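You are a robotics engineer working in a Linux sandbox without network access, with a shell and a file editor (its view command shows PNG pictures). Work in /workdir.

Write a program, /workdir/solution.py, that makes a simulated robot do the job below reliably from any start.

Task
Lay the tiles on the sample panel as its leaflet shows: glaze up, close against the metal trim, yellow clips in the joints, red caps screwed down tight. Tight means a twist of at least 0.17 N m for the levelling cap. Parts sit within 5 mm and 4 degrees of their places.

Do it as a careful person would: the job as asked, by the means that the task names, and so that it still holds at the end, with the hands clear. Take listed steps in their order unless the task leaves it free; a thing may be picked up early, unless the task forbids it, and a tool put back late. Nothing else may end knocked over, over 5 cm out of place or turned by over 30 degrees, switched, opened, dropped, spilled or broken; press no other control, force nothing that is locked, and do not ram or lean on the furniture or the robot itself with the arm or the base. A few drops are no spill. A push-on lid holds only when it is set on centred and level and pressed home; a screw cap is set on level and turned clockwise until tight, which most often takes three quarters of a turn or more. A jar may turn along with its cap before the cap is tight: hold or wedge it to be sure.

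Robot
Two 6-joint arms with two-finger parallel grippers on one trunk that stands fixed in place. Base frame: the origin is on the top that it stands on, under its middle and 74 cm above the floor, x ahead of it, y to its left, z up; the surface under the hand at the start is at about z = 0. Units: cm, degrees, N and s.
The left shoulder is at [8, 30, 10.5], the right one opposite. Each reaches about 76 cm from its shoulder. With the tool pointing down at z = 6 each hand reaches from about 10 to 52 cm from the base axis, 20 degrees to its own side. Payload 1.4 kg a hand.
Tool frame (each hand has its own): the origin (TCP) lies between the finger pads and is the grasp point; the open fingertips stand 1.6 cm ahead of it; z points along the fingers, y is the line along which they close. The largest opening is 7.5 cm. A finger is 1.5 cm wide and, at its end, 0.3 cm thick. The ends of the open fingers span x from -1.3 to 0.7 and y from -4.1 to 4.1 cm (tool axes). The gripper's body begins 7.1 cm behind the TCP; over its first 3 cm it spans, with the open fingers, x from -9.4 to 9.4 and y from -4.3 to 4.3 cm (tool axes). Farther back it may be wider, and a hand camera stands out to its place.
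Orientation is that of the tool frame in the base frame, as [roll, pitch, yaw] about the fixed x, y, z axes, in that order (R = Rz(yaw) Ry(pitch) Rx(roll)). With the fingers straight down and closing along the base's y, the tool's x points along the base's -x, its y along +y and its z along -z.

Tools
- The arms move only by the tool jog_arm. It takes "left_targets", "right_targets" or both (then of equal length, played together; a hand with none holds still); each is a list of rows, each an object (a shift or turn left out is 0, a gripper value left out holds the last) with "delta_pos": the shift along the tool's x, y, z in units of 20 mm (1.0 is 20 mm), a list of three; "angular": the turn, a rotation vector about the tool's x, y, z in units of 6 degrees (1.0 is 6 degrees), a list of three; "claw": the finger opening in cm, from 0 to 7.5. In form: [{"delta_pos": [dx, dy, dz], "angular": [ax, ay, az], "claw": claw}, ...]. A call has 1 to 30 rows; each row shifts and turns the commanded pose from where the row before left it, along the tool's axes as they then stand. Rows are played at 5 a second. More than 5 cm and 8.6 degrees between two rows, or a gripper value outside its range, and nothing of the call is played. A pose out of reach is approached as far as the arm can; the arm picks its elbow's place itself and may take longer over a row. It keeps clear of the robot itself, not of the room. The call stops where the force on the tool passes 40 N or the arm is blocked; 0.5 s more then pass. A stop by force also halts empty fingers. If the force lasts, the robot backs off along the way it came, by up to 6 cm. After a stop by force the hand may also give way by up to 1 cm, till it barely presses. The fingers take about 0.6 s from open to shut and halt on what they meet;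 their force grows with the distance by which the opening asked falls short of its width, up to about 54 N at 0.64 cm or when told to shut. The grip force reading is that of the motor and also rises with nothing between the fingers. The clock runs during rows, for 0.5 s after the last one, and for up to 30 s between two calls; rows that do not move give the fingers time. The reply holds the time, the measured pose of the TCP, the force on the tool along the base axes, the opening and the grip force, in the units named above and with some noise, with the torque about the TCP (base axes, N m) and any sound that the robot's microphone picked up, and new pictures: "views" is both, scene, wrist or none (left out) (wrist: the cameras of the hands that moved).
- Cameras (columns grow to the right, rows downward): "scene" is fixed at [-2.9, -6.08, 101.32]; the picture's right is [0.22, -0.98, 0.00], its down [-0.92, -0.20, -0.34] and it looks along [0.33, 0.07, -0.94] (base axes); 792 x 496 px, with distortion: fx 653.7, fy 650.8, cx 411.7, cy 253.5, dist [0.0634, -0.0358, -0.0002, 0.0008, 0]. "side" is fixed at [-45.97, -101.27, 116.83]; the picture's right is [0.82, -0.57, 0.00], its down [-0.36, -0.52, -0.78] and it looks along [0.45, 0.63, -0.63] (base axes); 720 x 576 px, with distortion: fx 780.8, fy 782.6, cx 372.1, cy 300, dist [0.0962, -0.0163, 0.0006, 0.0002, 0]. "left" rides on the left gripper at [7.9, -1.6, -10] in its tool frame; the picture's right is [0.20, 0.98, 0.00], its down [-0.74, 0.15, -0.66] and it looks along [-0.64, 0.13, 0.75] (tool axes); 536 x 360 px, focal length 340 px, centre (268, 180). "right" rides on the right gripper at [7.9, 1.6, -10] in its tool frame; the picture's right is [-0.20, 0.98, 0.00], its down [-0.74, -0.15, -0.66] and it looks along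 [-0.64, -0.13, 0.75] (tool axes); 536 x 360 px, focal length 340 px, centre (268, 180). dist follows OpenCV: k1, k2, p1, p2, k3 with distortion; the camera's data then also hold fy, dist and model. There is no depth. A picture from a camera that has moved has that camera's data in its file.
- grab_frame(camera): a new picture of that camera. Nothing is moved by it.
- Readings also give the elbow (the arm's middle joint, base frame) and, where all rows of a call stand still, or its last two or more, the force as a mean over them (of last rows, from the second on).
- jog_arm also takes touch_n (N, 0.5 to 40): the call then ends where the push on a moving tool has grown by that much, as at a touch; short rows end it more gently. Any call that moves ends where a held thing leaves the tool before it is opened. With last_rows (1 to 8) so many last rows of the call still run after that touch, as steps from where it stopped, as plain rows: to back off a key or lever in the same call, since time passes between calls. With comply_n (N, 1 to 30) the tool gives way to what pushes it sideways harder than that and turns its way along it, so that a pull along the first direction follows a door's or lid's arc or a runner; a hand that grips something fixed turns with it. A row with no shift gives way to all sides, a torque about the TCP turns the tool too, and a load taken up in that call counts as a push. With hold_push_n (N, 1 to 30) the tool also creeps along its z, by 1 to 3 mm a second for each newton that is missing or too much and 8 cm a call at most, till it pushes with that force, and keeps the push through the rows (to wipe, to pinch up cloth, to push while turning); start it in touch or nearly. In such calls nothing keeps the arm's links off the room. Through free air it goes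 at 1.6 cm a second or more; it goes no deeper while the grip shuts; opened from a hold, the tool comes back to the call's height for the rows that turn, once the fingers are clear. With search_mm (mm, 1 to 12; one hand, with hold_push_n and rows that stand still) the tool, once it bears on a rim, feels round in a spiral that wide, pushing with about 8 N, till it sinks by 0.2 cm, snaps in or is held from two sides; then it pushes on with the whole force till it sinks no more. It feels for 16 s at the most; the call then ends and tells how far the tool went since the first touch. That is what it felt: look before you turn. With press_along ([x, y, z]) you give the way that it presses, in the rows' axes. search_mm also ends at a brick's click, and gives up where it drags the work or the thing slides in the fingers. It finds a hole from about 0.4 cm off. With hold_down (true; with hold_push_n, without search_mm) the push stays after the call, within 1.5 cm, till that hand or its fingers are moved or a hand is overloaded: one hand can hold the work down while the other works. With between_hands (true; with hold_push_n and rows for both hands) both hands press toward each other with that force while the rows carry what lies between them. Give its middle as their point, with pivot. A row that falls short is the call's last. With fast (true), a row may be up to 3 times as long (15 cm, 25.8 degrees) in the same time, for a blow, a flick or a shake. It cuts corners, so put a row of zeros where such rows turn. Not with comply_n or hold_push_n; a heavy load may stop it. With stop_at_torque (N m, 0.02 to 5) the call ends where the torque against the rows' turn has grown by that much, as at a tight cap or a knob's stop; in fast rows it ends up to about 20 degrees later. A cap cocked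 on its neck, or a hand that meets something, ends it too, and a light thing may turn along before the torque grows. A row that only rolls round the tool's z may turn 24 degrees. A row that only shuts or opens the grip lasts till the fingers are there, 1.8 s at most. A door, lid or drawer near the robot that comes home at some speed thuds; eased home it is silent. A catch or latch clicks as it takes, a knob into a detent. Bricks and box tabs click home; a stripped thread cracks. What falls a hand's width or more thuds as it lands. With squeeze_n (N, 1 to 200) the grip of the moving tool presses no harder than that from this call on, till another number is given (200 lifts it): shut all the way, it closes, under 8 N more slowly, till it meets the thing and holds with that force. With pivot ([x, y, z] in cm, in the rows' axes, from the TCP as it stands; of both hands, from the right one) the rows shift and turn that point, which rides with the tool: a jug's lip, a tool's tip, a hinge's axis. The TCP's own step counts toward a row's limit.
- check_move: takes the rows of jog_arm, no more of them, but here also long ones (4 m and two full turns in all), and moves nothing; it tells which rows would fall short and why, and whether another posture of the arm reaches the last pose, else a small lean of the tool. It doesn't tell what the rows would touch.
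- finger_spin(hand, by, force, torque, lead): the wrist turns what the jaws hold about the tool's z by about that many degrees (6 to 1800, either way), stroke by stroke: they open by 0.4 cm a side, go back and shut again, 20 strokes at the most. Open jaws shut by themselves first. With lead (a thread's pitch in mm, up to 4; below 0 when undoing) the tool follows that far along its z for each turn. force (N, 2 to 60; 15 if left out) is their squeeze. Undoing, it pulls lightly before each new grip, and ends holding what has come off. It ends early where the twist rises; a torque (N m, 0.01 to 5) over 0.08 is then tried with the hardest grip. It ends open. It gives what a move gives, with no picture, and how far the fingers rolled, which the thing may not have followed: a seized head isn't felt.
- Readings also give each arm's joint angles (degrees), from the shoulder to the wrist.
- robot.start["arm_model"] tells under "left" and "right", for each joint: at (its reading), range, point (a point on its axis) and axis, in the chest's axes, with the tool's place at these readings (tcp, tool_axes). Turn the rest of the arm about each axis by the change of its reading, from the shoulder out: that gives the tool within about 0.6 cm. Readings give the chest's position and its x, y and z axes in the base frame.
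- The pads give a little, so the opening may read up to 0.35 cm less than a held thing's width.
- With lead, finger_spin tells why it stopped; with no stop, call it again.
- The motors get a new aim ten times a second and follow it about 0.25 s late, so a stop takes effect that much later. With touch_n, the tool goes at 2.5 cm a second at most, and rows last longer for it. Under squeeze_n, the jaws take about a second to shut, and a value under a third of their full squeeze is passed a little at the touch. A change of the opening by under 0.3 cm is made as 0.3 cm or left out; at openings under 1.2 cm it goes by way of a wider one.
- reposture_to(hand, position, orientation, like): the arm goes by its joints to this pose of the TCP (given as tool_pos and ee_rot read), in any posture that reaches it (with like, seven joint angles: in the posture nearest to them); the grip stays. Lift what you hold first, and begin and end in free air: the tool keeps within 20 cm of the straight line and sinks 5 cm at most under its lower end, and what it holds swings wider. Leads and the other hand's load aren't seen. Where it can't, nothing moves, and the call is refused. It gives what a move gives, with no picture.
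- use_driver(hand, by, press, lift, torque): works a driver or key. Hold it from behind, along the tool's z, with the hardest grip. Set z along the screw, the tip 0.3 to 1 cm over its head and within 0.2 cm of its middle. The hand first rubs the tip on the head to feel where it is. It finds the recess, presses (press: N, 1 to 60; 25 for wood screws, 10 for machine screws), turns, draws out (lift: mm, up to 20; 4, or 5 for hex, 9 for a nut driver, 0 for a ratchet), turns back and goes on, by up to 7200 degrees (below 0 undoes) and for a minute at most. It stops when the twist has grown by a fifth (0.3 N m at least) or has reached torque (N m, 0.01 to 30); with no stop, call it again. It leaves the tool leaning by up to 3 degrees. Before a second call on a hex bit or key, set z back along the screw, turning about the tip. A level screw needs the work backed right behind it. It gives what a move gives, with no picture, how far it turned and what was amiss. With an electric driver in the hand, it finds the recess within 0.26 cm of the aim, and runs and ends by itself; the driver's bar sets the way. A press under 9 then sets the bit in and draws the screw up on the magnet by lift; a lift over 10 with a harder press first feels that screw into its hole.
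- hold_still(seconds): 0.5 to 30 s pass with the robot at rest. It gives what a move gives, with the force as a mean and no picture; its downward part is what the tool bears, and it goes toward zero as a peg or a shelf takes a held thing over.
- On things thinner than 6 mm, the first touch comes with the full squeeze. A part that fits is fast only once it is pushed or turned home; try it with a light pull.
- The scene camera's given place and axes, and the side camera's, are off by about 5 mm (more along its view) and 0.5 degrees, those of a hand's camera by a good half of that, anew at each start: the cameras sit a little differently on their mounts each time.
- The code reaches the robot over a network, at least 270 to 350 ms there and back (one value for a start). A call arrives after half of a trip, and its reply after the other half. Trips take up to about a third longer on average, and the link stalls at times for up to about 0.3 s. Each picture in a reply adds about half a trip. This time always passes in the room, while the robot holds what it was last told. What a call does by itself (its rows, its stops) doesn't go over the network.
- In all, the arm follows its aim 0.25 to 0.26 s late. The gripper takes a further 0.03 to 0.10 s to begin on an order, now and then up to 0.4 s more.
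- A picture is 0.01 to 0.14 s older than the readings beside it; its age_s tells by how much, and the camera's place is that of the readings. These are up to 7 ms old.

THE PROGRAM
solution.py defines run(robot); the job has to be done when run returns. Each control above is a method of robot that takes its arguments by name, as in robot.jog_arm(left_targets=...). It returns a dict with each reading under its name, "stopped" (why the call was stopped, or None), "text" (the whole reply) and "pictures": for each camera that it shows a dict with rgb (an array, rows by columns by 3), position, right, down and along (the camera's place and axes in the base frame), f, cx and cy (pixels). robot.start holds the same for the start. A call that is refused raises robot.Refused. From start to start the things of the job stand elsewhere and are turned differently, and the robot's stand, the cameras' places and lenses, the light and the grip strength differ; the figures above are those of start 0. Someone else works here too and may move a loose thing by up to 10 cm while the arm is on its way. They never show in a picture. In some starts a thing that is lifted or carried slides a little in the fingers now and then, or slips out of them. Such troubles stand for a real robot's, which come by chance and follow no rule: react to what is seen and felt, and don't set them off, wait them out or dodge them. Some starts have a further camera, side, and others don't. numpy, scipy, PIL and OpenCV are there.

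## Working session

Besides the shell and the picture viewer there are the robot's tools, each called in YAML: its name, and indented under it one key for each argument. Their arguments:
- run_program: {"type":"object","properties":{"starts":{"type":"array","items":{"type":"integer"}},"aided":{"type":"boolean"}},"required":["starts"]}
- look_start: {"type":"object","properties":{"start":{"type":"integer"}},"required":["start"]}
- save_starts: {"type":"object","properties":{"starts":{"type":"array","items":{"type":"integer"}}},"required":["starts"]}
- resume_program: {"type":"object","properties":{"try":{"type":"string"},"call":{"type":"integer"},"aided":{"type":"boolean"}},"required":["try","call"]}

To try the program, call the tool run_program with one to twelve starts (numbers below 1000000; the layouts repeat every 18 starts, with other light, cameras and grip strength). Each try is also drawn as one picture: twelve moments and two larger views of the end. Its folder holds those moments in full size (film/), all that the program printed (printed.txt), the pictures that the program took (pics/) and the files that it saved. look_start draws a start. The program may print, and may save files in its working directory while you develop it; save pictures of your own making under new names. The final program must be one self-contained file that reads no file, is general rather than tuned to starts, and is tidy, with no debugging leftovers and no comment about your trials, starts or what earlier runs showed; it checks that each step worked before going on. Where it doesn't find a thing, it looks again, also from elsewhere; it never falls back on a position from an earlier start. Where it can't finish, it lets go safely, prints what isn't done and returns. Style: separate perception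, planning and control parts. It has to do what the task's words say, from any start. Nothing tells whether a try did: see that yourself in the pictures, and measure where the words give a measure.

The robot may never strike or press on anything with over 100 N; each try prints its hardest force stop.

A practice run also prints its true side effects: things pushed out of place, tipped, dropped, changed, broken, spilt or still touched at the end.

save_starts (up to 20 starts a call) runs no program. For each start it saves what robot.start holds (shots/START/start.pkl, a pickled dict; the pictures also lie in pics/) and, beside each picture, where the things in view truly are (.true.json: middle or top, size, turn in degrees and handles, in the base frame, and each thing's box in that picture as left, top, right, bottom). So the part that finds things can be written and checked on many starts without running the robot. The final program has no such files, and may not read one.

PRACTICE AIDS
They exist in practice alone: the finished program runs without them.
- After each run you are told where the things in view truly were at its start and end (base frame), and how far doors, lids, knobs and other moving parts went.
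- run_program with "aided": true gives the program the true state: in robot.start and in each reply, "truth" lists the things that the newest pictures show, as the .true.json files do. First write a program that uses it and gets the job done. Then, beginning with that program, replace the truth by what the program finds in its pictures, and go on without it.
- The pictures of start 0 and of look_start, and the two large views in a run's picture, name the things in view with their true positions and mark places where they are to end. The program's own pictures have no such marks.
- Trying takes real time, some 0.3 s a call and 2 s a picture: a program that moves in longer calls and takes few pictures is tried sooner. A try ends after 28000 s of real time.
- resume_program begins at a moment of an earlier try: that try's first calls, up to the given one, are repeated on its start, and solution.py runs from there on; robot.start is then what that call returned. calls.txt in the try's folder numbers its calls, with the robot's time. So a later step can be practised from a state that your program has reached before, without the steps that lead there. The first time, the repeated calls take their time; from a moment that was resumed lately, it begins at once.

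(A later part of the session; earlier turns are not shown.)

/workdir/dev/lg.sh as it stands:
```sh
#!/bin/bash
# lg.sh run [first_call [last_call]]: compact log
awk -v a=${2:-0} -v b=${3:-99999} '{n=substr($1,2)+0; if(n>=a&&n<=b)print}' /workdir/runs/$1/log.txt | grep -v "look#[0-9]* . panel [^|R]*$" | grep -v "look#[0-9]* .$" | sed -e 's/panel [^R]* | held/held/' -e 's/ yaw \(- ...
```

```bash
cd /workdir; grep -c TESTDROP runs/039_*/log.txt | tr '\n' ' '; echo; W=230 dev/lg.sh 039_start13 17 90 | head -50
```

```text
runs/039_start10/log.txt:4 runs/039_start11/log.txt:4 runs/039_start12/log.txt:8 runs/039_start13/log.txt:1 runs/039_start15/log.txt:4 runs/039_start16/log.txt:4 
[18 53] measure green tile True 91/91 d [0.25 0.26 0.02 0.06 -0.03 -0.14] est-true [0.01 0.35 -0.03] true [-1.1 12.2 2.2] -90 tilt 0
[22 59] look#7 l | held 60/60 d [-0.03 -0.02 -0.05 0.46 -0.29 0.05] est-true [0.01 0.4 -0.08] true [-1.1 12.2 2.2] -90
[24 62] look#8 l | held 57/57 d [0.07 0. -0.06 0.41 0.05 0.02] est-true [-0.02 0.34 0.08] true [-1.1 12.2 3.8] yaw -90 tilt 1
[24 62] TESTDROP green tile 7 16
[25 64] PRINT Setback: the left arm stopped: test: the held thing left the tool.
[25 64] relax lag [0. 0. 0. 0. 0. 0.] F [2.0, -0.2, 0.7] load at [-3.59 5.58 6.33]
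[30 72] scan gr?(30,47,1.7) gr?(38,47,1.7) wh?(30,-9,1.7) wh?(38,-9,1.7) wh?(46,-9,1.7) cl?(25,25,0.9) cl?(23,35,0.9) cl?(23,41,0.9) cl?(22,47,0.9) ca?(23,17,0.9) ca?(20,9,0.9) ca?(14,4,-0.0) ca?(8,-7,-0.0) gr?(44,45,1.7)
[32 78] look#9 l panel 16/45 REJ corr [0. 0. -0. 0.01 -0. 0.02]
[32 78] measure green tile True 91/107 d [-0.25 0.28 0.08 -0.03 -0.31 -0.38] est-true [-0.18 0.16 0.03] true [-3.9 10.4 2.2] -90 tilt 0
[34 83] measure green tile True 104/104 d [0.25 -0.01 0.03 0.09 0.05 -0.5] est-true [-0.04 0.29 -0.02] true [-9.3 12.2 2.2] -90 tilt 0
[34 83] PRINT Setback: a green tile lies where no hand can take it.
[34 83] relax lag [-0.13 0.11 -0.09 0.01 -0.02 0.44] F [-0.6, -0.4, 0.2] load at [-12. 10.81 7.47]
[39 92] scan gr?(30,47,1.7) gr(38,47,1.7) wh?(30,-9,1.7) wh?(38,-9,1.7) wh?(46,-9,1.7) cl?(25,25,0.9) cl?(23,35,0.9) cl?(23,41,0.9) cl?(22,47,0.9) ca?(23,17,0.9) ca?(20,9,0.9) ca?(14,4,-0.0) ca?(8,-7,-0.0) gr?(44,45,1.7)
[41 99] measure green tile True 100/100 d [-0.07 0.32 0.06 0.03 -0.04 0.17] est-true [-0.01 0.19 0.01] true [-3.9 10.4 2.2] -90 tilt 0
[41 99] PRINT Setback: a green tile lies where no hand can take it.
[41 99] relax lag [0.17 0.09 -0.16 0.09 0.2 0.01] F [0.9, 0.4, 0.4] load at [-5.55 7.51 7.58]
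[46 109] scan gr?(30,47,1.7) gr(38,47,1.7) wh?(30,-9,1.7) wh?(38,-9,1.7) wh?(46,-9,1.7) cl?(25,25,0.9) cl?(23,35,0.9) cl?(23,41,0.9) cl?(22,47,0.9) ca?(23,17,0.9) ca?(20,9,0.9) ca?(14,4,-0.0) ca?(8,-7,-0.0) gr?(44,45,1.7)
[48 116] measure green tile True 95/109 d [-0.24 0.28 0.24 -0.13 -2.21 -0.01] est-true [-0.18 0.16 0.19] true [-3.9 10.4 2.2] -90 tilt 2
[48 116] PRINT Setback: a green tile lies where no hand can take it.
[48 116] relax lag [0.27 0.04 -0.27 -0.3 0.18 -0.16] F [-1.0, 0.6, -0.8] load at [-6.79 11.67 7.81]
[53 126] scan gr?(30,47,1.7) gr(38,47,1.7) wh?(30,-9,1.7) wh?(38,-9,1.7) wh?(46,-9,1.7) cl?(25,25,0.9) cl?(23,35,0.9) cl?(23,41,0.9) cl?(22,47,0.9) ca?(23,17,0.9) ca?(20,9,0.9) ca?(14,4,-0.0) ca?(8,-7,-0.0) gr?(44,45,1.7)
[55 133] measure green tile True 106/106 d [0.01 0.57 -0.08 -0.22 0.05 0.19] est-true [0.08 0.45 -0.13] true [-3.9 10.4 2.2] -90 tilt 0
[55 133] PRINT Setback: a green tile lies where no hand can take it.
[55 133] relax lag [-0.01 -0.02 -0.08 0.18 0.17 -0.1] F [-0.2, -0.2, 0.3] load at [-3. 7.38 7.41]
[60 143] scan gr?(30,47,1.7) gr(38,47,1.7) wh?(30,-9,1.7) wh?(38,-9,1.7) wh?(46,-9,1.7) cl?(25,25,0.9) cl?(23,35,0.9) cl?(23,41,0.9) cl?(22,47,0.9) ca?(23,17,0.9) ca?(20,9,0.9) ca?(14,4,-0.0) ca?(8,-7,-0.0) gr?(44,45,1.7)
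[62 151] measure green tile True 96/96 d [0. 0.15 0.02 -0.01 -0.09 -0.07] est-true [0.03 0.03 -0.03] true [-3.9 10.4 2.2] -90 tilt 0
[62 151] PRINT Setback: a green tile lies where no hand can take it.
[62 151] relax lag [0.12 0.13 -0. 0.16 0.2 -0.31] F [-0.7, -0.1, -0.8] load at [-4.48 11.61 7.97]
[67 163] scan gr?(30,47,1.7) gr(38,47,1.7) wh?(30,-9,1.7) wh?(38,-9,1.7) wh?(46,-9,1.7) cl?(25,25,0.9) cl?(23,35,0.9) cl?(23,41,0.9) cl?(22,47,0.9) ca?(23,17,0.9) ca?(20,9,0.9) ca?(14,4,-0.0) ca?(8,-7,-0.0) gr?(44,45,1.7)
[69 170] measure green tile True 88/90 d [0.06 0.12 0.02 0.05 0.09 0.13] est-true [0.09 0.01 -0.03] true [-3.9 10.4 2.2] -90 tilt 0
[69 170] PRINT Setback: a green tile lies where no hand can take it.
[69 170] relax lag [0.34 -0.03 -0.1 -0.29 -0.14 0.06] F [-0.2, -0.1, -0.1] load at [-4.35 10.25 8.25]
[74 181] scan gr?(30,47,1.7) gr(38,47,1.7) wh?(30,-9,1.7) wh?(38,-9,1.7) wh?(46,-9,1.7) cl?(25,25,0.9) cl?(23,35,0.9) cl?(23,41,0.9) cl?(22,47,0.9) ca?(23,17,0.9) ca?(20,9,0.9) ca?(14,4,-0.0) ca?(8,-7,-0.0) gr?(44,45,1.7)
[76 187] look#16 l panel 18/47 REJ corr [-0. 0.02 -0. 0.07 -0.01 0.]
[76 187] measure green tile True 97/107 d [-0.2 0.23 0.08 -0.43 -2. -0.9] est-true [-0.18 0.12 0.03] true [-3.9 10.4 2.2] -90 tilt 2
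[76 187] PRINT Setback: a green tile lies where no hand can take it.
[76 187] PRINT Giving up a step fails again and again
[76 187] relax lag [0.17 0.15 -0.14 0.14 -0.01 -0.15] F [-0.2, -0.4, 0.0] load at [-7.01 9.27 7.55]
[80 197] PRINT done 0
```

```bash
cd /workdir; wc -l src/*.py; cat src/50_planning.py
```

```text
   198 src/10_geometry.py
   116 src/20_kit.py
   333 src/30_vision.py
   241 src/35_finders.py
   485 src/40_state.py
   465 src/50_planning.py
   289 src/60_control.py
   475 src/70_job.py
  2602 total
# ======================================================================================
# Planning
# ======================================================================================

def tool_pose(tip, heading, lean=0.0):
    """The tool with its fingertips at a point, its camera looking along the heading, and its
    fingers leaning that way from straight down."""
    turn = rotation(heading * EZ) @ rotation(-lean * EY) @ np.diag([-1.0, 1, -1])
    return make_pose(tip - FINGERTIP * turn[:, 2], turn)


def screwing(place, level, heading, lean):
    """The tool at the neck of a cap whose underside is at this level."""
    return tool_pose(np.r_[place[:2], level + NECK_START + 0.1 + BLADE * np.sin(lean)], heading, lean)


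def fingertip_level(tool):
    return apply(tool, np.array([(-BLADE, 0, FINGERTIP), (BLADE, 0, FINGERTIP)]))[:, 2].min()


def backed(tool, distance):
    return shifted(tool, -distance * tool[:3, 2])


def wire(corners, spacing):
    """Points along the edges of a box, or of a piece given as two sections of four corners."""
    pairs = [(i, i + 4) for i in range(4)] + [(i + k, (i + 1) % 4 + k) for i in range(4) for k in (0, 4)]
    return np.vstack([corners] + [along(corners[i], corners[j], int(norm(corners[i] - corners[j]) / spacing))[0]
                                  for i, j in pairs])


def box_wire(low, high, spacing):
    return wire(box(low, high)[[0, 1, 3, 2, 4, 5, 7, 6]], spacing)


def distance_to(points, corners):
    """The least distance from any of the points to a line through the corners."""
    gaps = []
    for first, second in zip(corners, corners[1:]):
        share = np.clip((points - first) @ (second - first) / norm(second - first) ** 2, 0, 1)
        gaps.append(norm(points - first - np.outer(share, second - first), axis=1).min())
    return min(gaps)


@functools.lru_cache(maxsize=None)
def gripper_points(opening):
    fingers = [wire(piece, 0.5 if piece[:, 2].max() > -2 else 1.0) for piece in finger_pieces(opening)]
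    points = np.vstack(fingers + [box_wire(*PALM, 1.5), box_wire(*CAMERA_BODY, 1.8)])
    return np.unique(points.round(2), axis=0)


def part_points(kind):
    return kind.corners if kind is CAP else np.vstack([box_wire(*size, 0.6) for size in kind.boxes])


class Obstacles:
    """Upright prisms, each a rectangle grown by a radius. Fingertips may come close to the
    top of those that parts lie on."""

    TALL, NEAR, POST = 99.0, 0.3, 3.8

    def __init__(self, bench, but=()):
        self.rows = []
        self.add_box(bench.board, (-200, -200, 0), (200, 200, 0), self.NEAR)
        for size in (BOARD, *RAILS):
            self.add_box(bench.board, *size, self.NEAR)
        self.add_box(bench.panel, PANEL_LOW, np.r_[PANEL_HIGH[:2], RIB_TOP], self.NEAR)
        for trim in TRIMS:
            self.add_box(bench.panel, *trim, self.NEAR)
        for start, top in ((3.3, 1.5), (4.4, 4), (6.2, 8), (8.8, 13), (11.8, 26)):
            self.add_box(bench.board, (start, -60, 0), (40, 30, top))
        self.add_post((0, 0), 5.0, 3.0)
        self.add_post((0, 0), self.POST, self.TALL)
        for chain in bench.calibration.chains.values():
            self.add_box(make_pose(chain.base * (1, 1, 0)), (-6, -11, 0), (4.5, 11, 2.2))
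        for part in bench.parts:
            if part.held or part in but:
                continue
            if part.kind.shape != "tile" and not part.sure:
                self.add_post(part.middle, 2.8, part.pose[2, 3] + 4.6)
            elif part.kind is CAP and tilt_of(part.pose) < 35 * DEG:
                for radius, height in ((SKIRT_RADIUS, 1.0), (NECK_RADIUS + 0.1, CAP_HEIGHT)):
                    self.add_post(apply(part.pose, 0.8 * height * EZ), radius,
                                  apply(part.pose, ring(radius, height))[:, 2].max())
            else:
                for size in part.kind.boxes:
                    self.add_box(part.pose, *size, self.NEAR * (part.kind.shape == "tile"))
        self.rows = np.array(self.rows, np.float32)

    def add_post(self, centre, radius, top):
        self.rows.append((centre[0], centre[1], 1, 0, 0, 0, radius, top, 0))

    def add_box(self, pose, low, high, allowance=0.0):
        corners = apply(pose, box(low, high))
        centre, size, angle = cv2.minAreaRect(corners[:, :2].astype(np.float32))
        self.rows.append((*centre, np.cos(angle * DEG), np.sin(angle * DEG), size[0] / 2, size[1] / 2, 0,
                          corners[:, 2].max(), allowance))

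    def gaps(self, points):
        """How far each point is beside each prism, and how far above it."""
        x, y, cosine, sine, half_x, half_y, radius, top, _ = self.rows.T
        points = points.astype(np.float32)
        dx, dy = points[:, :1] - x, points[:, 1:2] - y
        beside = np.hypot(np.maximum(np.abs(dx * cosine + dy * sine) - half_x, 0),
                          np.maximum(np.abs(dy * cosine - dx * sine) - half_y, 0)) - radius
        return beside, points[:, 2:] - top

    def clearance(self, points):
        beside, above = self.gaps(points)
        return np.maximum(np.where(beside > 0, beside, -9), above + self.rows[:, 8]).min()

    def lift(self, points, side, height):
        """How much higher the points must be to pass with these margins over all that is not tall."""
        beside, above = self.gaps(points)
        return max(0.0, ((height - above) * (beside < side) * (self.rows[:, 7] < self.TALL)).max())


class Grip:
    """A way to hold a part: the tool's pose in the part's frame, and the part's width between the pads.
    A steep grip takes a part that lies on its side or stands on its head."""

    def __init__(self, height, heading, lean, width, cost=0.0, offset=0.0):
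        self.steep = abs(lean) > 45
        tip = 0, offset, height + BLADE * abs(np.sin(lean * DEG)) * (not self.steep)
        self.pose = tool_pose(tip, heading * DEG, lean * DEG)
        self.pose = backed(self.pose, -0.2 * self.steep * (1 + width))
        self.width, self.cost = width, cost + (lean / 14) ** 2
        self.opening = min(width + (2.8 if width < 2 else 2.2), WIDEST)

    def cramped(self):
        """The same grip for where there is little room: less widely opened and, if steep, less deep."""
        grip = copy.copy(self)
        grip.pose, grip.opening, grip.cost = backed(self.pose, 0.35 * self.steep), self.width + 1.0, self.cost + 8
        return grip


STEM_SIDES, STEEP = ((90, STEM[0], 0), (0, STEM[1], 5)), (60, 75, 88, -60, -75, -88)
GRIPS = {"tile": [Grip(0.22 + 0.005 * abs(lean), heading, lean, TILE[0])
                  for lean in (0, 8, 16, 24, 32, -12) for heading in (90, -90)],
         "clip": [Grip(2.0, heading, lean, width, cost)
                  for lean in (0, 10, 20, 30, -12, -24) for heading, width, cost in STEM_SIDES],
         "cap": [Grip(1.6, 0, lean, 2 * NECK_RADIUS) for lean in (0, 12, 24, -15)]}
SPARE_GRIPS = {"tile": [Grip(0.3, 90, lean, TILE[0], 9 + abs(offset), offset)
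                        for lean in (0, 20) for offset in (0, 2, -2, 3.5, -3.5)],
               "clip": [Grip(2.1, heading, lean, width, cost) for lean in STEEP for heading, width, cost in STEM_SIDES],
               "cap": [Grip(2.2, 0, lean, 2 * NECK_RADIUS) for lean in STEEP]
               + [Grip(0.15, 0, lean, 2 * SKIRT_RADIUS) for lean in (150, -150, 170, -170)]}
GRIPS["tile"] += [grip.cramped() for grip in GRIPS["tile"]]
SPARE_GRIPS = {shape: grips + [grip.cramped() for grip in grips] for shape, grips in SPARE_GRIPS.items()}
SYMMETRIES = {shape: [flat_pose((0, 0, 0), yaw * DEG) for yaw in range(0, 360, step)]
              for shape, step in (("tile", 180), ("clip", 180), ("cap", 20))}
SKEWS = {"tile": [[(0, 0, 0)], [(-5, 0, 0), (5, 0, 0)], [(-9, 0, 0), (9, 0, 0)]],
         "clip": [[(0, 0, 0)], list(itertools.product((0, -15, 15), (0,), (0, -18, 18))),
                  list(itertools.product((0, -25, 25), (0,), (0, -30, 30)))],
         "cap": [[(0, 0, 0)], [(-15, 0, 0), (15, 0, 0)]]}


def turning_cost(kind, symmetry):
    """A tile is rather not swung round above the work."""
    return 4.0 * (kind.shape == "tile" and symmetry[0, 0] < 0)


class Planner:
    """Chooses hands, grips, viewpoints and paths."""

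    CLEAR, HOVER, UNREACHABLE = 0.3, 3.5, 30.0
    TILE_ASIDE = 1.4
    PARKED = np.array([62, -10, 102, 74, 90, 0]) * DEG

    def __init__(self, bench):
        self.bench, self.calibration, self.chains = bench, bench.calibration, bench.calibration.chains
        self.other_arm = {hand: self.skeleton(other, self.parked(other)) for hand, other in zip(HANDS, HANDS[::-1])}

    def parked(self, hand):
        return self.PARKED * (SIDE[hand] * np.sign(self.chains[hand].axes[0, 2]), 1, 1, 1, 1, 1)

    def posture(self, hand, tool, seed=None):
        """The joint readings for a true pose of the tool, or None if it is beyond the joints' limits."""
        chain = self.chains[hand]
        if seed is None and (norm(tool[:2, 3] - chain.base[:2]) > 68 or abs(chain.seed(tool)[5]) > 135 * DEG):
            return None
        angles = self.calibration.angles_for(hand, tool, seed)
        return angles if angles is not None and chain.slack(angles) >= 0 else None

    def skeleton(self, hand, angles):
        """An arm's foot, shoulder, elbow and wrist joints."""
        joints = self.chains[hand].forward(angles)[1]
        return np.vstack([joints[0] * (1, 1, 0), joints[1:]])

    def rooms(self, hand, angles, points):
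        """The room between points of the tool and the arm's own column, between the arm and
        the other one, which is parked, and between its links and the post."""
        points, own = apply(self.chains[hand].forward(angles)[0], points), self.skeleton(hand, angles)
        links = np.linspace(own[2:-1], own[3:], 6).reshape(-1, 3)
        return np.array([distance_to(points, own[:3]) - 5.3,
                         min(distance_to(points, self.other_arm[hand]) - 7.0,
                             distance_to(links, self.other_arm[hand]) - 11.5),
                         norm(links[:, :2], axis=1).min() - Obstacles.POST - 4.0])

    def strain(self, hand, angles):
        """A cost that grows near the joints' limits and with the wrist turned far."""
        return max(0.0, 1 - self.chains[hand].slack(angles) / (12 * DEG)) ** 2 * 2 + 0.15 * angles[5] ** 2

    def reach_cost(self, hand, tools, opening, obstacles, clear=CLEAR, lead=None):
        """What it costs to pass through these tool poses; None if one is out of reach or not clear.
        To press on something, the command has to lead the last pose."""
        angles, cost = None, 0.0
        for tool in tools:
            angles = self.posture(hand, tool, angles)
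            if angles is None or self.rooms(hand, angles, gripper_points(round(opening, 1))).min() < 0:
                return None
            cost = max(cost, self.strain(hand, angles))
        if lead is not None and self.posture(hand, shifted(tools[-1], lead), angles) is None:
            return None
        clearance = min(obstacles.clearance(apply(tool, gripper_points(round(opening, 1)))) for tool in tools)
        return cost + 3 * max(0.0, 0.45 - clearance) if clearance >= clear else None

    def take(self, hand, part, grip, obstacles):
        """The cost of taking a part with this grip, and the tool's pose in the part's frame. A light
        or tilted part may be taken askew, since the pads turn it square as they shut."""
        pose, options = self.bench.unsunk(part), []
        square = tilt_of(pose) < 4 * DEG if part.kind.shape == "tile" else grip.width == STEM[1] and not grip.steep
        for skews in SKEWS[part.kind.shape]:
            for symmetry, skew in itertools.product(SYMMETRIES[part.kind.shape], skews):
                relative = symmetry @ grip.pose @ turn_about(0.7 * EZ, rotation(np.array(skew) * DEG))
                tool = pose @ relative
                if tool[2, 2] < -0.7:
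                    cost = self.reach_cost(hand, (tool, backed(tool, self.HOVER)), grip.opening, obstacles)
                    if cost is not None:
                        cost += turning_cost(part.kind, symmetry) + 3 * part.grips_tried.count((hand, grip))
                        options.append((cost + (norm(skew) / 14) ** 2, relative))
            if options or square:
                break
        return min(options, key=lambda option: option[0], default=None)

    def nearly_laid(self, slot, part):
        """Whether a loose part lies so that it need only be pushed home or screwed down. A tile
        that would have to cross a rib is rather taken again, as long as a finger fits behind it."""
        shift, yaw = self.bench.offset(slot, part)
        low, high, turn, tilt = {"tile": ((-3.5, -2.5, -0.2), (0.5, 0.5, 0.2), 8, 2),
                                 "clip": ((-5, -0.2, -0.1), (0.5, 0.2, 0.1), 5, 3),
                                 "cap": ((-0.7, -0.7, -0.4), (0.7, 0.7, 1.3), 180, 12)}[slot.kind.shape]
        near = ((shift > low) & (shift < high)).all() and abs(yaw) < turn * DEG and tilt_of(part.pose) < tilt * DEG
        return near and not (slot.kind.shape == "tile" and shift[1] < -0.35 and self.takes(part, GRIPS["tile"]))

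    def lay(self, hand, slot, grip_pose, width, obstacles, clear=CLEAR, near=None):
        """The cost of laying a part that is held so, and the pose in which it is set down; if a
        pose is given, one that is turned little from it."""
        shape, options = slot.kind.shape, []
        ways = {"tile": ((0, -self.TILE_ASIDE, 2.0), (0, -self.TILE_ASIDE, 0.25), (0, 0.4, 0.25)),
                "clip": ((0, 0, 2.0), (0, 0, 0)), "cap": ((0, 0, 3.7), (0, 0, 0))}[shape]
        lead = 1.1 * self.bench.panel[:3, 1] if shape == "tile" else None
        for short in {"tile": (1.2, 1.6, 2.0), "clip": (2.6,), "cap": (0.0,)}[shape]:
            for symmetry in SYMMETRIES[shape]:
                pose = self.bench.panel @ shifted(slot.pose, -short * EX) @ symmetry
                tools = [shifted(pose @ grip_pose, self.bench.panel[:3, :3] @ shift) for shift in ways]
                cost = self.reach_cost(hand, tools, width + 0.7, obstacles, clear, lead)
                if cost is not None:
                    swing = turning_cost(slot.kind, symmetry) if near is None else 9 * angle_between(near, pose)
                    options.append((cost + swing + short, pose))
            if options:
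                break
        return min(options, key=lambda option: option[0], default=None)

    def takes(self, part, grips):
        obstacles = Obstacles(self.bench, [part])
        options = {(hand, grip): self.take(hand, part, grip, obstacles) for hand in HANDS for grip in grips}
        return {key: option for key, option in options.items() if option is not None}

    def lays(self, slot, but):
        obstacles = Obstacles(self.bench, but + slot.beneath())
        options = {(hand, grip): self.lay(hand, slot, grip.pose, grip.width, obstacles)
                   for hand in HANDS for grip in GRIPS[slot.kind.shape]}
        return {key: option for key, option in options.items() if option is not None}

    def route(self, takes, lays):
        """The cheapest (cost, hand, grip, tool's pose at the part) that serves both to take and to lay."""
        options = [(cost + lays[hand, grip][0] + grip.cost, hand, grip, relative)
                   for (hand, grip), (cost, relative) in takes.items() if (hand, grip) in lays]
        return min(options, key=lambda option: option[0], default=(self.UNREACHABLE, None, None, None))

    def choose(self, slots):
        """The part for the first of these slots, so that the others can be served too, and its route.
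        A part that lies on the panel or on another tile goes first. Tiles are rather not carried
        back over the others on their rack."""
        parts = self.bench.loose(slots[0].kind)
        takes = [self.takes(part, GRIPS[part.kind.shape]) for part in parts]
        routes = [[self.route(take, lays) for take in takes]
                  for lays in (self.lays(slot, parts) for slot in slots[:len(parts)])]
        tiles = slots[0].kind.shape == "tile"
        urgent = [self.bench.on_panel(part.middle, 2) or tiles and part.pose[2, 3] > RACK_TOP + 0.25 for part in parts]

        def way_back(slot, part):
            shift = self.bench.offset(slot, part)[0]
            return max(0.0, shift[0] + 1.2 + self.behind(slot, shift[1]))

        def rank(order):
            costs = [row[i][0] + tiles * (0.06 if slot.row < 2 else 0.02) * way_back(slot, parts[i]) ** 2
                     for row, slot, i in zip(routes, slots, order)]
            return not urgent[order[0]], sum(costs) + 0.05 * costs[0]

        first = min(itertools.permutations(range(len(parts)), len(routes)), key=rank)[0]
        return (parts[first], *routes[0][first][1:])

    def spots(self, part, helper):
        """Free, level places for a part, the handiest for that hand first."""
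        bench, base = self.bench, self.chains[helper].base
        others = [apply(other.pose, footprint(other.kind))
                  for other in bench.parts if other is not part and not other.held]
        others = np.vstack(others + [apply(bench.panel, box_wire(PANEL_LOW, PANEL_HIGH, 1))])[:, :2]
        under = footprint(part.kind) + 0.8 * np.sign(footprint(part.kind))
        spots = [bench.board @ make_pose((x, y, RACK_TOP))
                 for x in RACK_PLACES for y in RACKS if part.kind.shape == "tile"]
        for x, y in itertools.product(np.arange(-36.8, -22, 1.5), np.arange(-50, 20, 2.5)):
            pose = bench.board @ make_pose((x, y, 0))
            heights = bench.heights(apply(pose, under), part)
            if np.ptp(heights) < 0.05 and heights[0] < BOARD_TOP + 0.05:
                spots.append(shifted(pose, heights[0] * EZ))
        gaps = [norm(apply(pose, footprint(part.kind))[:, None, :2] - others, axis=2).min() for pose in spots]
        costs = [abs(norm((pose[:3, 3] - base)[:2]) - 30) + 3 * max(0.0, 4.5 - gap)
                 + 0.15 * norm(pose[:3, 3] - part.middle) + 2 * max(0.0, 17 - norm(pose[:2, 3]))
                 for pose, gap in zip(spots, gaps)]
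        return [spots[i] for i in np.argsort(costs) if gaps[i] > 2.2]

    def aside(self, hand, part, grip_pose, opening, helper):
        """A pose to put a part down in, from which the helper can take it again; None if there is none.
        A part in a steep grip may be let go at a slant from which it falls on its feet, and a cap
        that stood on its head is laid on its side."""
        obstacles, kind = Obstacles(self.bench, [part]), part.kind
        lean = np.arctan2(-grip_pose[2, 0], -grip_pose[2, 2]) / DEG
        rest, regrip, slants = 0, GRIPS[kind.shape][0], (0,) if abs(lean) < 40 else (15, 25, 38)
        if abs(lean) > 120:
            rest, regrip, slants = CAP_LYING, SPARE_GRIPS[kind.shape][1], CAP_LYING + np.array([0, 12, 24])
        axis = np.sign(lean) * grip_pose[:3, 1]
        yaws = np.arange(0, 360, 180 if kind.shape == "tile" else 30) * DEG
        for spot in self.spots(part, helper)[:40]:
            options = []
            for yaw, slant in itertools.product(yaws, slants):
                pose, rested = (resting_pose(kind, spot[:3, :3] @ rotation(yaw * EZ) @ rotation(angle * DEG * axis),
                                             spot[:3, 3], spot[2, 3]) for angle in (slant, rest))
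                tool = pose @ grip_pose
                cost = self.reach_cost(hand, (tool, shifted(tool, 2 * EZ)), opening, obstacles)
                again = cost is not None and self.take(helper, Part(kind, rested), regrip, obstacles)
                if again:
                    options.append((cost + again[0] + 3 * slant * DEG, pose))
            if options:
                return min(options, key=lambda option: option[0])[1]
        return None

    def helper(self, slot):
        """The hand that lays a part in the slot most easily."""
        lays = self.lays(slot, self.bench.loose(slot.kind))
        if not lays:
            raise Setback(f"no hand reaches the place of the {slot}")
        return min(lays, key=lambda key: lays[key][0] + key[1].cost)[0]

    def detour(self, part, helper):
        """The hand, grip and tool's pose with which a part can be moved to a better place, or None."""
        takes = self.takes(part, GRIPS[part.kind.shape] + SPARE_GRIPS[part.kind.shape])
        for hand, grip in sorted(takes, key=lambda key: takes[key][0] + 0.2 * key[1].cost)[:6]:
            if self.aside(hand, part, grip.pose, grip.width + 1.2, helper) is not None:
                return hand, grip, takes[hand, grip][1]
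        return None

    def strokes(self, slot, opening):
        """The hand and the lean with which a cap is best screwed down, and the headings of a stroke."""
        obstacles, options = Obstacles(self.bench, [slot.part] + slot.beneath()), []
        for hand, lean in itertools.product(HANDS, np.array([0, 10, 20, 30]) * DEG):
            run = []
            for heading in np.arange(200, -201, -10) * DEG:
                tools = [screwing(slot.part.pose[:3, 3], level, heading, lean)
                         for level in (THREAD_START + 0.3, TILE_TOP)]
                run = run + [heading] if self.reach_cost(hand, tools, opening, obstacles) is not None else []
                if len(run) > 5:
                    stroke = run[-19:]
                    cost = 2 * lean - len(stroke) * 10 * DEG + 0.01 * abs(np.mean(stroke))
                    options.append((cost, hand, lean, stroke))
        if not options:
            raise Setback(f"the {slot} cannot be reached for turning")
        return min(options, key=lambda option: option[0])[1:]

    def viewpoints(self, hand, target, heading=None, lean=15 * DEG, distance=7.5, opening=WIDEST):
        """Tool poses from which the hand's camera sees a point, with their costs, the best first."""
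        obstacles, options = Obstacles(self.bench), []
        headings, leans = np.arange(-180, 180, 15) * DEG, np.array([-15, 0, 15, 30]) * DEG
        for own_heading, own_lean in itertools.product(headings, leans):
            tool = tool_pose(np.zeros(3), own_heading, own_lean)
            tool[:3, 3] = target - tool[:3, :3] @ (-1.5, 0, distance)
            angles = self.posture(hand, tool)
            body = gripper_points(opening)
            if angles is not None and min(obstacles.clearance(apply(tool, body)), *self.rooms(hand, angles, body)) > 1:
                aside = 0 if heading is None else 2 * (1 - np.cos(own_heading - heading))
                options.append((self.strain(hand, angles) + 2 * aside + 3 * (own_lean - lean) ** 2, tool))
        return sorted(options, key=lambda option: option[0])

    def pusher(self, hand, part, contact, direction, travel, near):
        """The pose, near a given one, in which the shut fingers touch a part to push it.
        For a clip the fingertips lead, so that they meet its stem low down and do not tip it."""
        obstacles, options = Obstacles(self.bench, [part]), []
        slant, height, thickness = (20 * DEG, 0.85, 0.3) if part.kind is CLIP else (0.0, 0.2, 0.38)
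        for turn, lean in itertools.product((90, -90), (0, 8, 16, 24, 32, -12)):
            heading = np.arctan2(direction[1], direction[0]) + turn * DEG
            tip = contact + (height + BLADE * abs(np.sin(lean * DEG))) * EZ - thickness * direction
            tool = turn_about(tip, rotation(slant * np.cross(direction, EZ))) @ tool_pose(tip, heading, lean * DEG)
            tools = [shifted(tool, shift)
                     for shift in (2.5 * EZ - 0.6 * direction, -0.6 * direction, (travel - 0.4) * direction)]
            cost = self.reach_cost(hand, tools, 0.0, obstacles, 0.05, 1.6 * direction)
            if cost is not None:
                options.append((cost + (lean / 20) ** 2 + angle_between(near, tool), tool))
        return min(options, key=lambda option: option[0])[1] if options else None

    @staticmethod
    def behind(slot, from_left):
        """How far behind the place where it is set down a tile has to pass the stems and its neighbour."""
        return TILE[0] + JOINT if slot.column == 1 and from_left > 8 else 0.5 * slot.row

    def carrying(self, hand, slot, start, goal):
        """Postures between two poses of the tool that keep a tile over the bare ribs, behind all that is laid."""
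        ahead, from_left = (start - goal)[:3, 3] @ self.bench.panel[:3, :2]
        if slot.kind.shape != "tile" or abs(from_left) < 8 or angle_between(start, goal) > 60 * DEG:
            return []
        lane, to_trim = min(-self.behind(slot, from_left), ahead + 1.5), self.bench.panel[:3, 0]
        tools = [between(start, goal, share) for share in np.linspace(0, 1, 6)]
        tools = [shifted(tool, (lane - (tool - goal)[:3, 3] @ to_trim) * to_trim) for tool in tools]
        return [angles for tool in tools if (angles := self.posture(hand, tool)) is not None]

    def path(self, hand, stations, body):
        """Three runs of postures: up from the first station, across above all things and round what is
        tall, and down to the last. A long way also clears parts that may have been moved. body holds
        the points of the gripper and its load in the tool's frame."""
        chain, obstacles, line = self.chains[hand], Obstacles(self.bench), [stations[0]]
        places = [chain.forward(angles)[0][:3, 3] for angles in stations]
        for first, second, way in zip(stations, stations[1:], np.diff(places, axis=0)):
            count = 2 + int(max(norm(way) / 1.2, np.abs(second - first).max() / (4 * DEG)))
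            line += list(np.linspace(first, second, count)[1:])
        count = len(line)
        slope = 0.5 * np.maximum(np.abs(np.subtract.outer(np.arange(count), np.arange(count))) - 1, 0)
        pillars = np.array([chain.base, self.other_arm[hand][0], np.zeros(3)])
        floor = BOARD_TOP + STEM[2] + 1.0 if norm((places[-1] - places[0])[:2]) > 9 else 0.0

        def moved(angles, height, *outwards):
            pose = chain.forward(angles)[0]
            shift = height * EZ + sum(by * unit((pose[:3, 3] - pillar) * (1, 1, 0))
                                      for by, pillar in zip(outwards, pillars))
            return chain.nearest(shifted(pose, shift), angles) if norm(shift) > 0.01 else angles

        def needs_at(angles):
            points, rooms = apply(self.calibration.tool(hand, angles), body), self.rooms(hand, angles, body)
            rooms[2] = min(rooms[2], norm(points[:, :2], axis=1).min() - Obstacles.POST - 0.5)
            return np.r_[max(obstacles.lift(points, 1.2, 1.5), floor - points[:, 2].min()), 0.5 - rooms]

        across, detours = line, np.zeros((count, 4))
        for attempt in range(7):
            needs = np.array([needs_at(angles) for angles in across])
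            needs[[0, -1], 1:] = 0
            if needs.max() < 0.25 + 0.15 * attempt:
                break
            detours = (np.maximum(needs, 0) + detours - slope[:, :, None]).max(1)
            detours[[0, -1], 1:] = 0
            across = [moved(angles, *detour) for angles, detour in zip(line, detours)]
        else:
            raise Setback("no clear path is found")
        up, down = ([moved(end, height) for height in np.linspace(0, top, 2 + int(top))] if top > 0.05 else []
                    for end, top in ((line[0], detours[0, 0]), (line[-1], detours[-1, 0])))
        return up, across, down[::-1]
```

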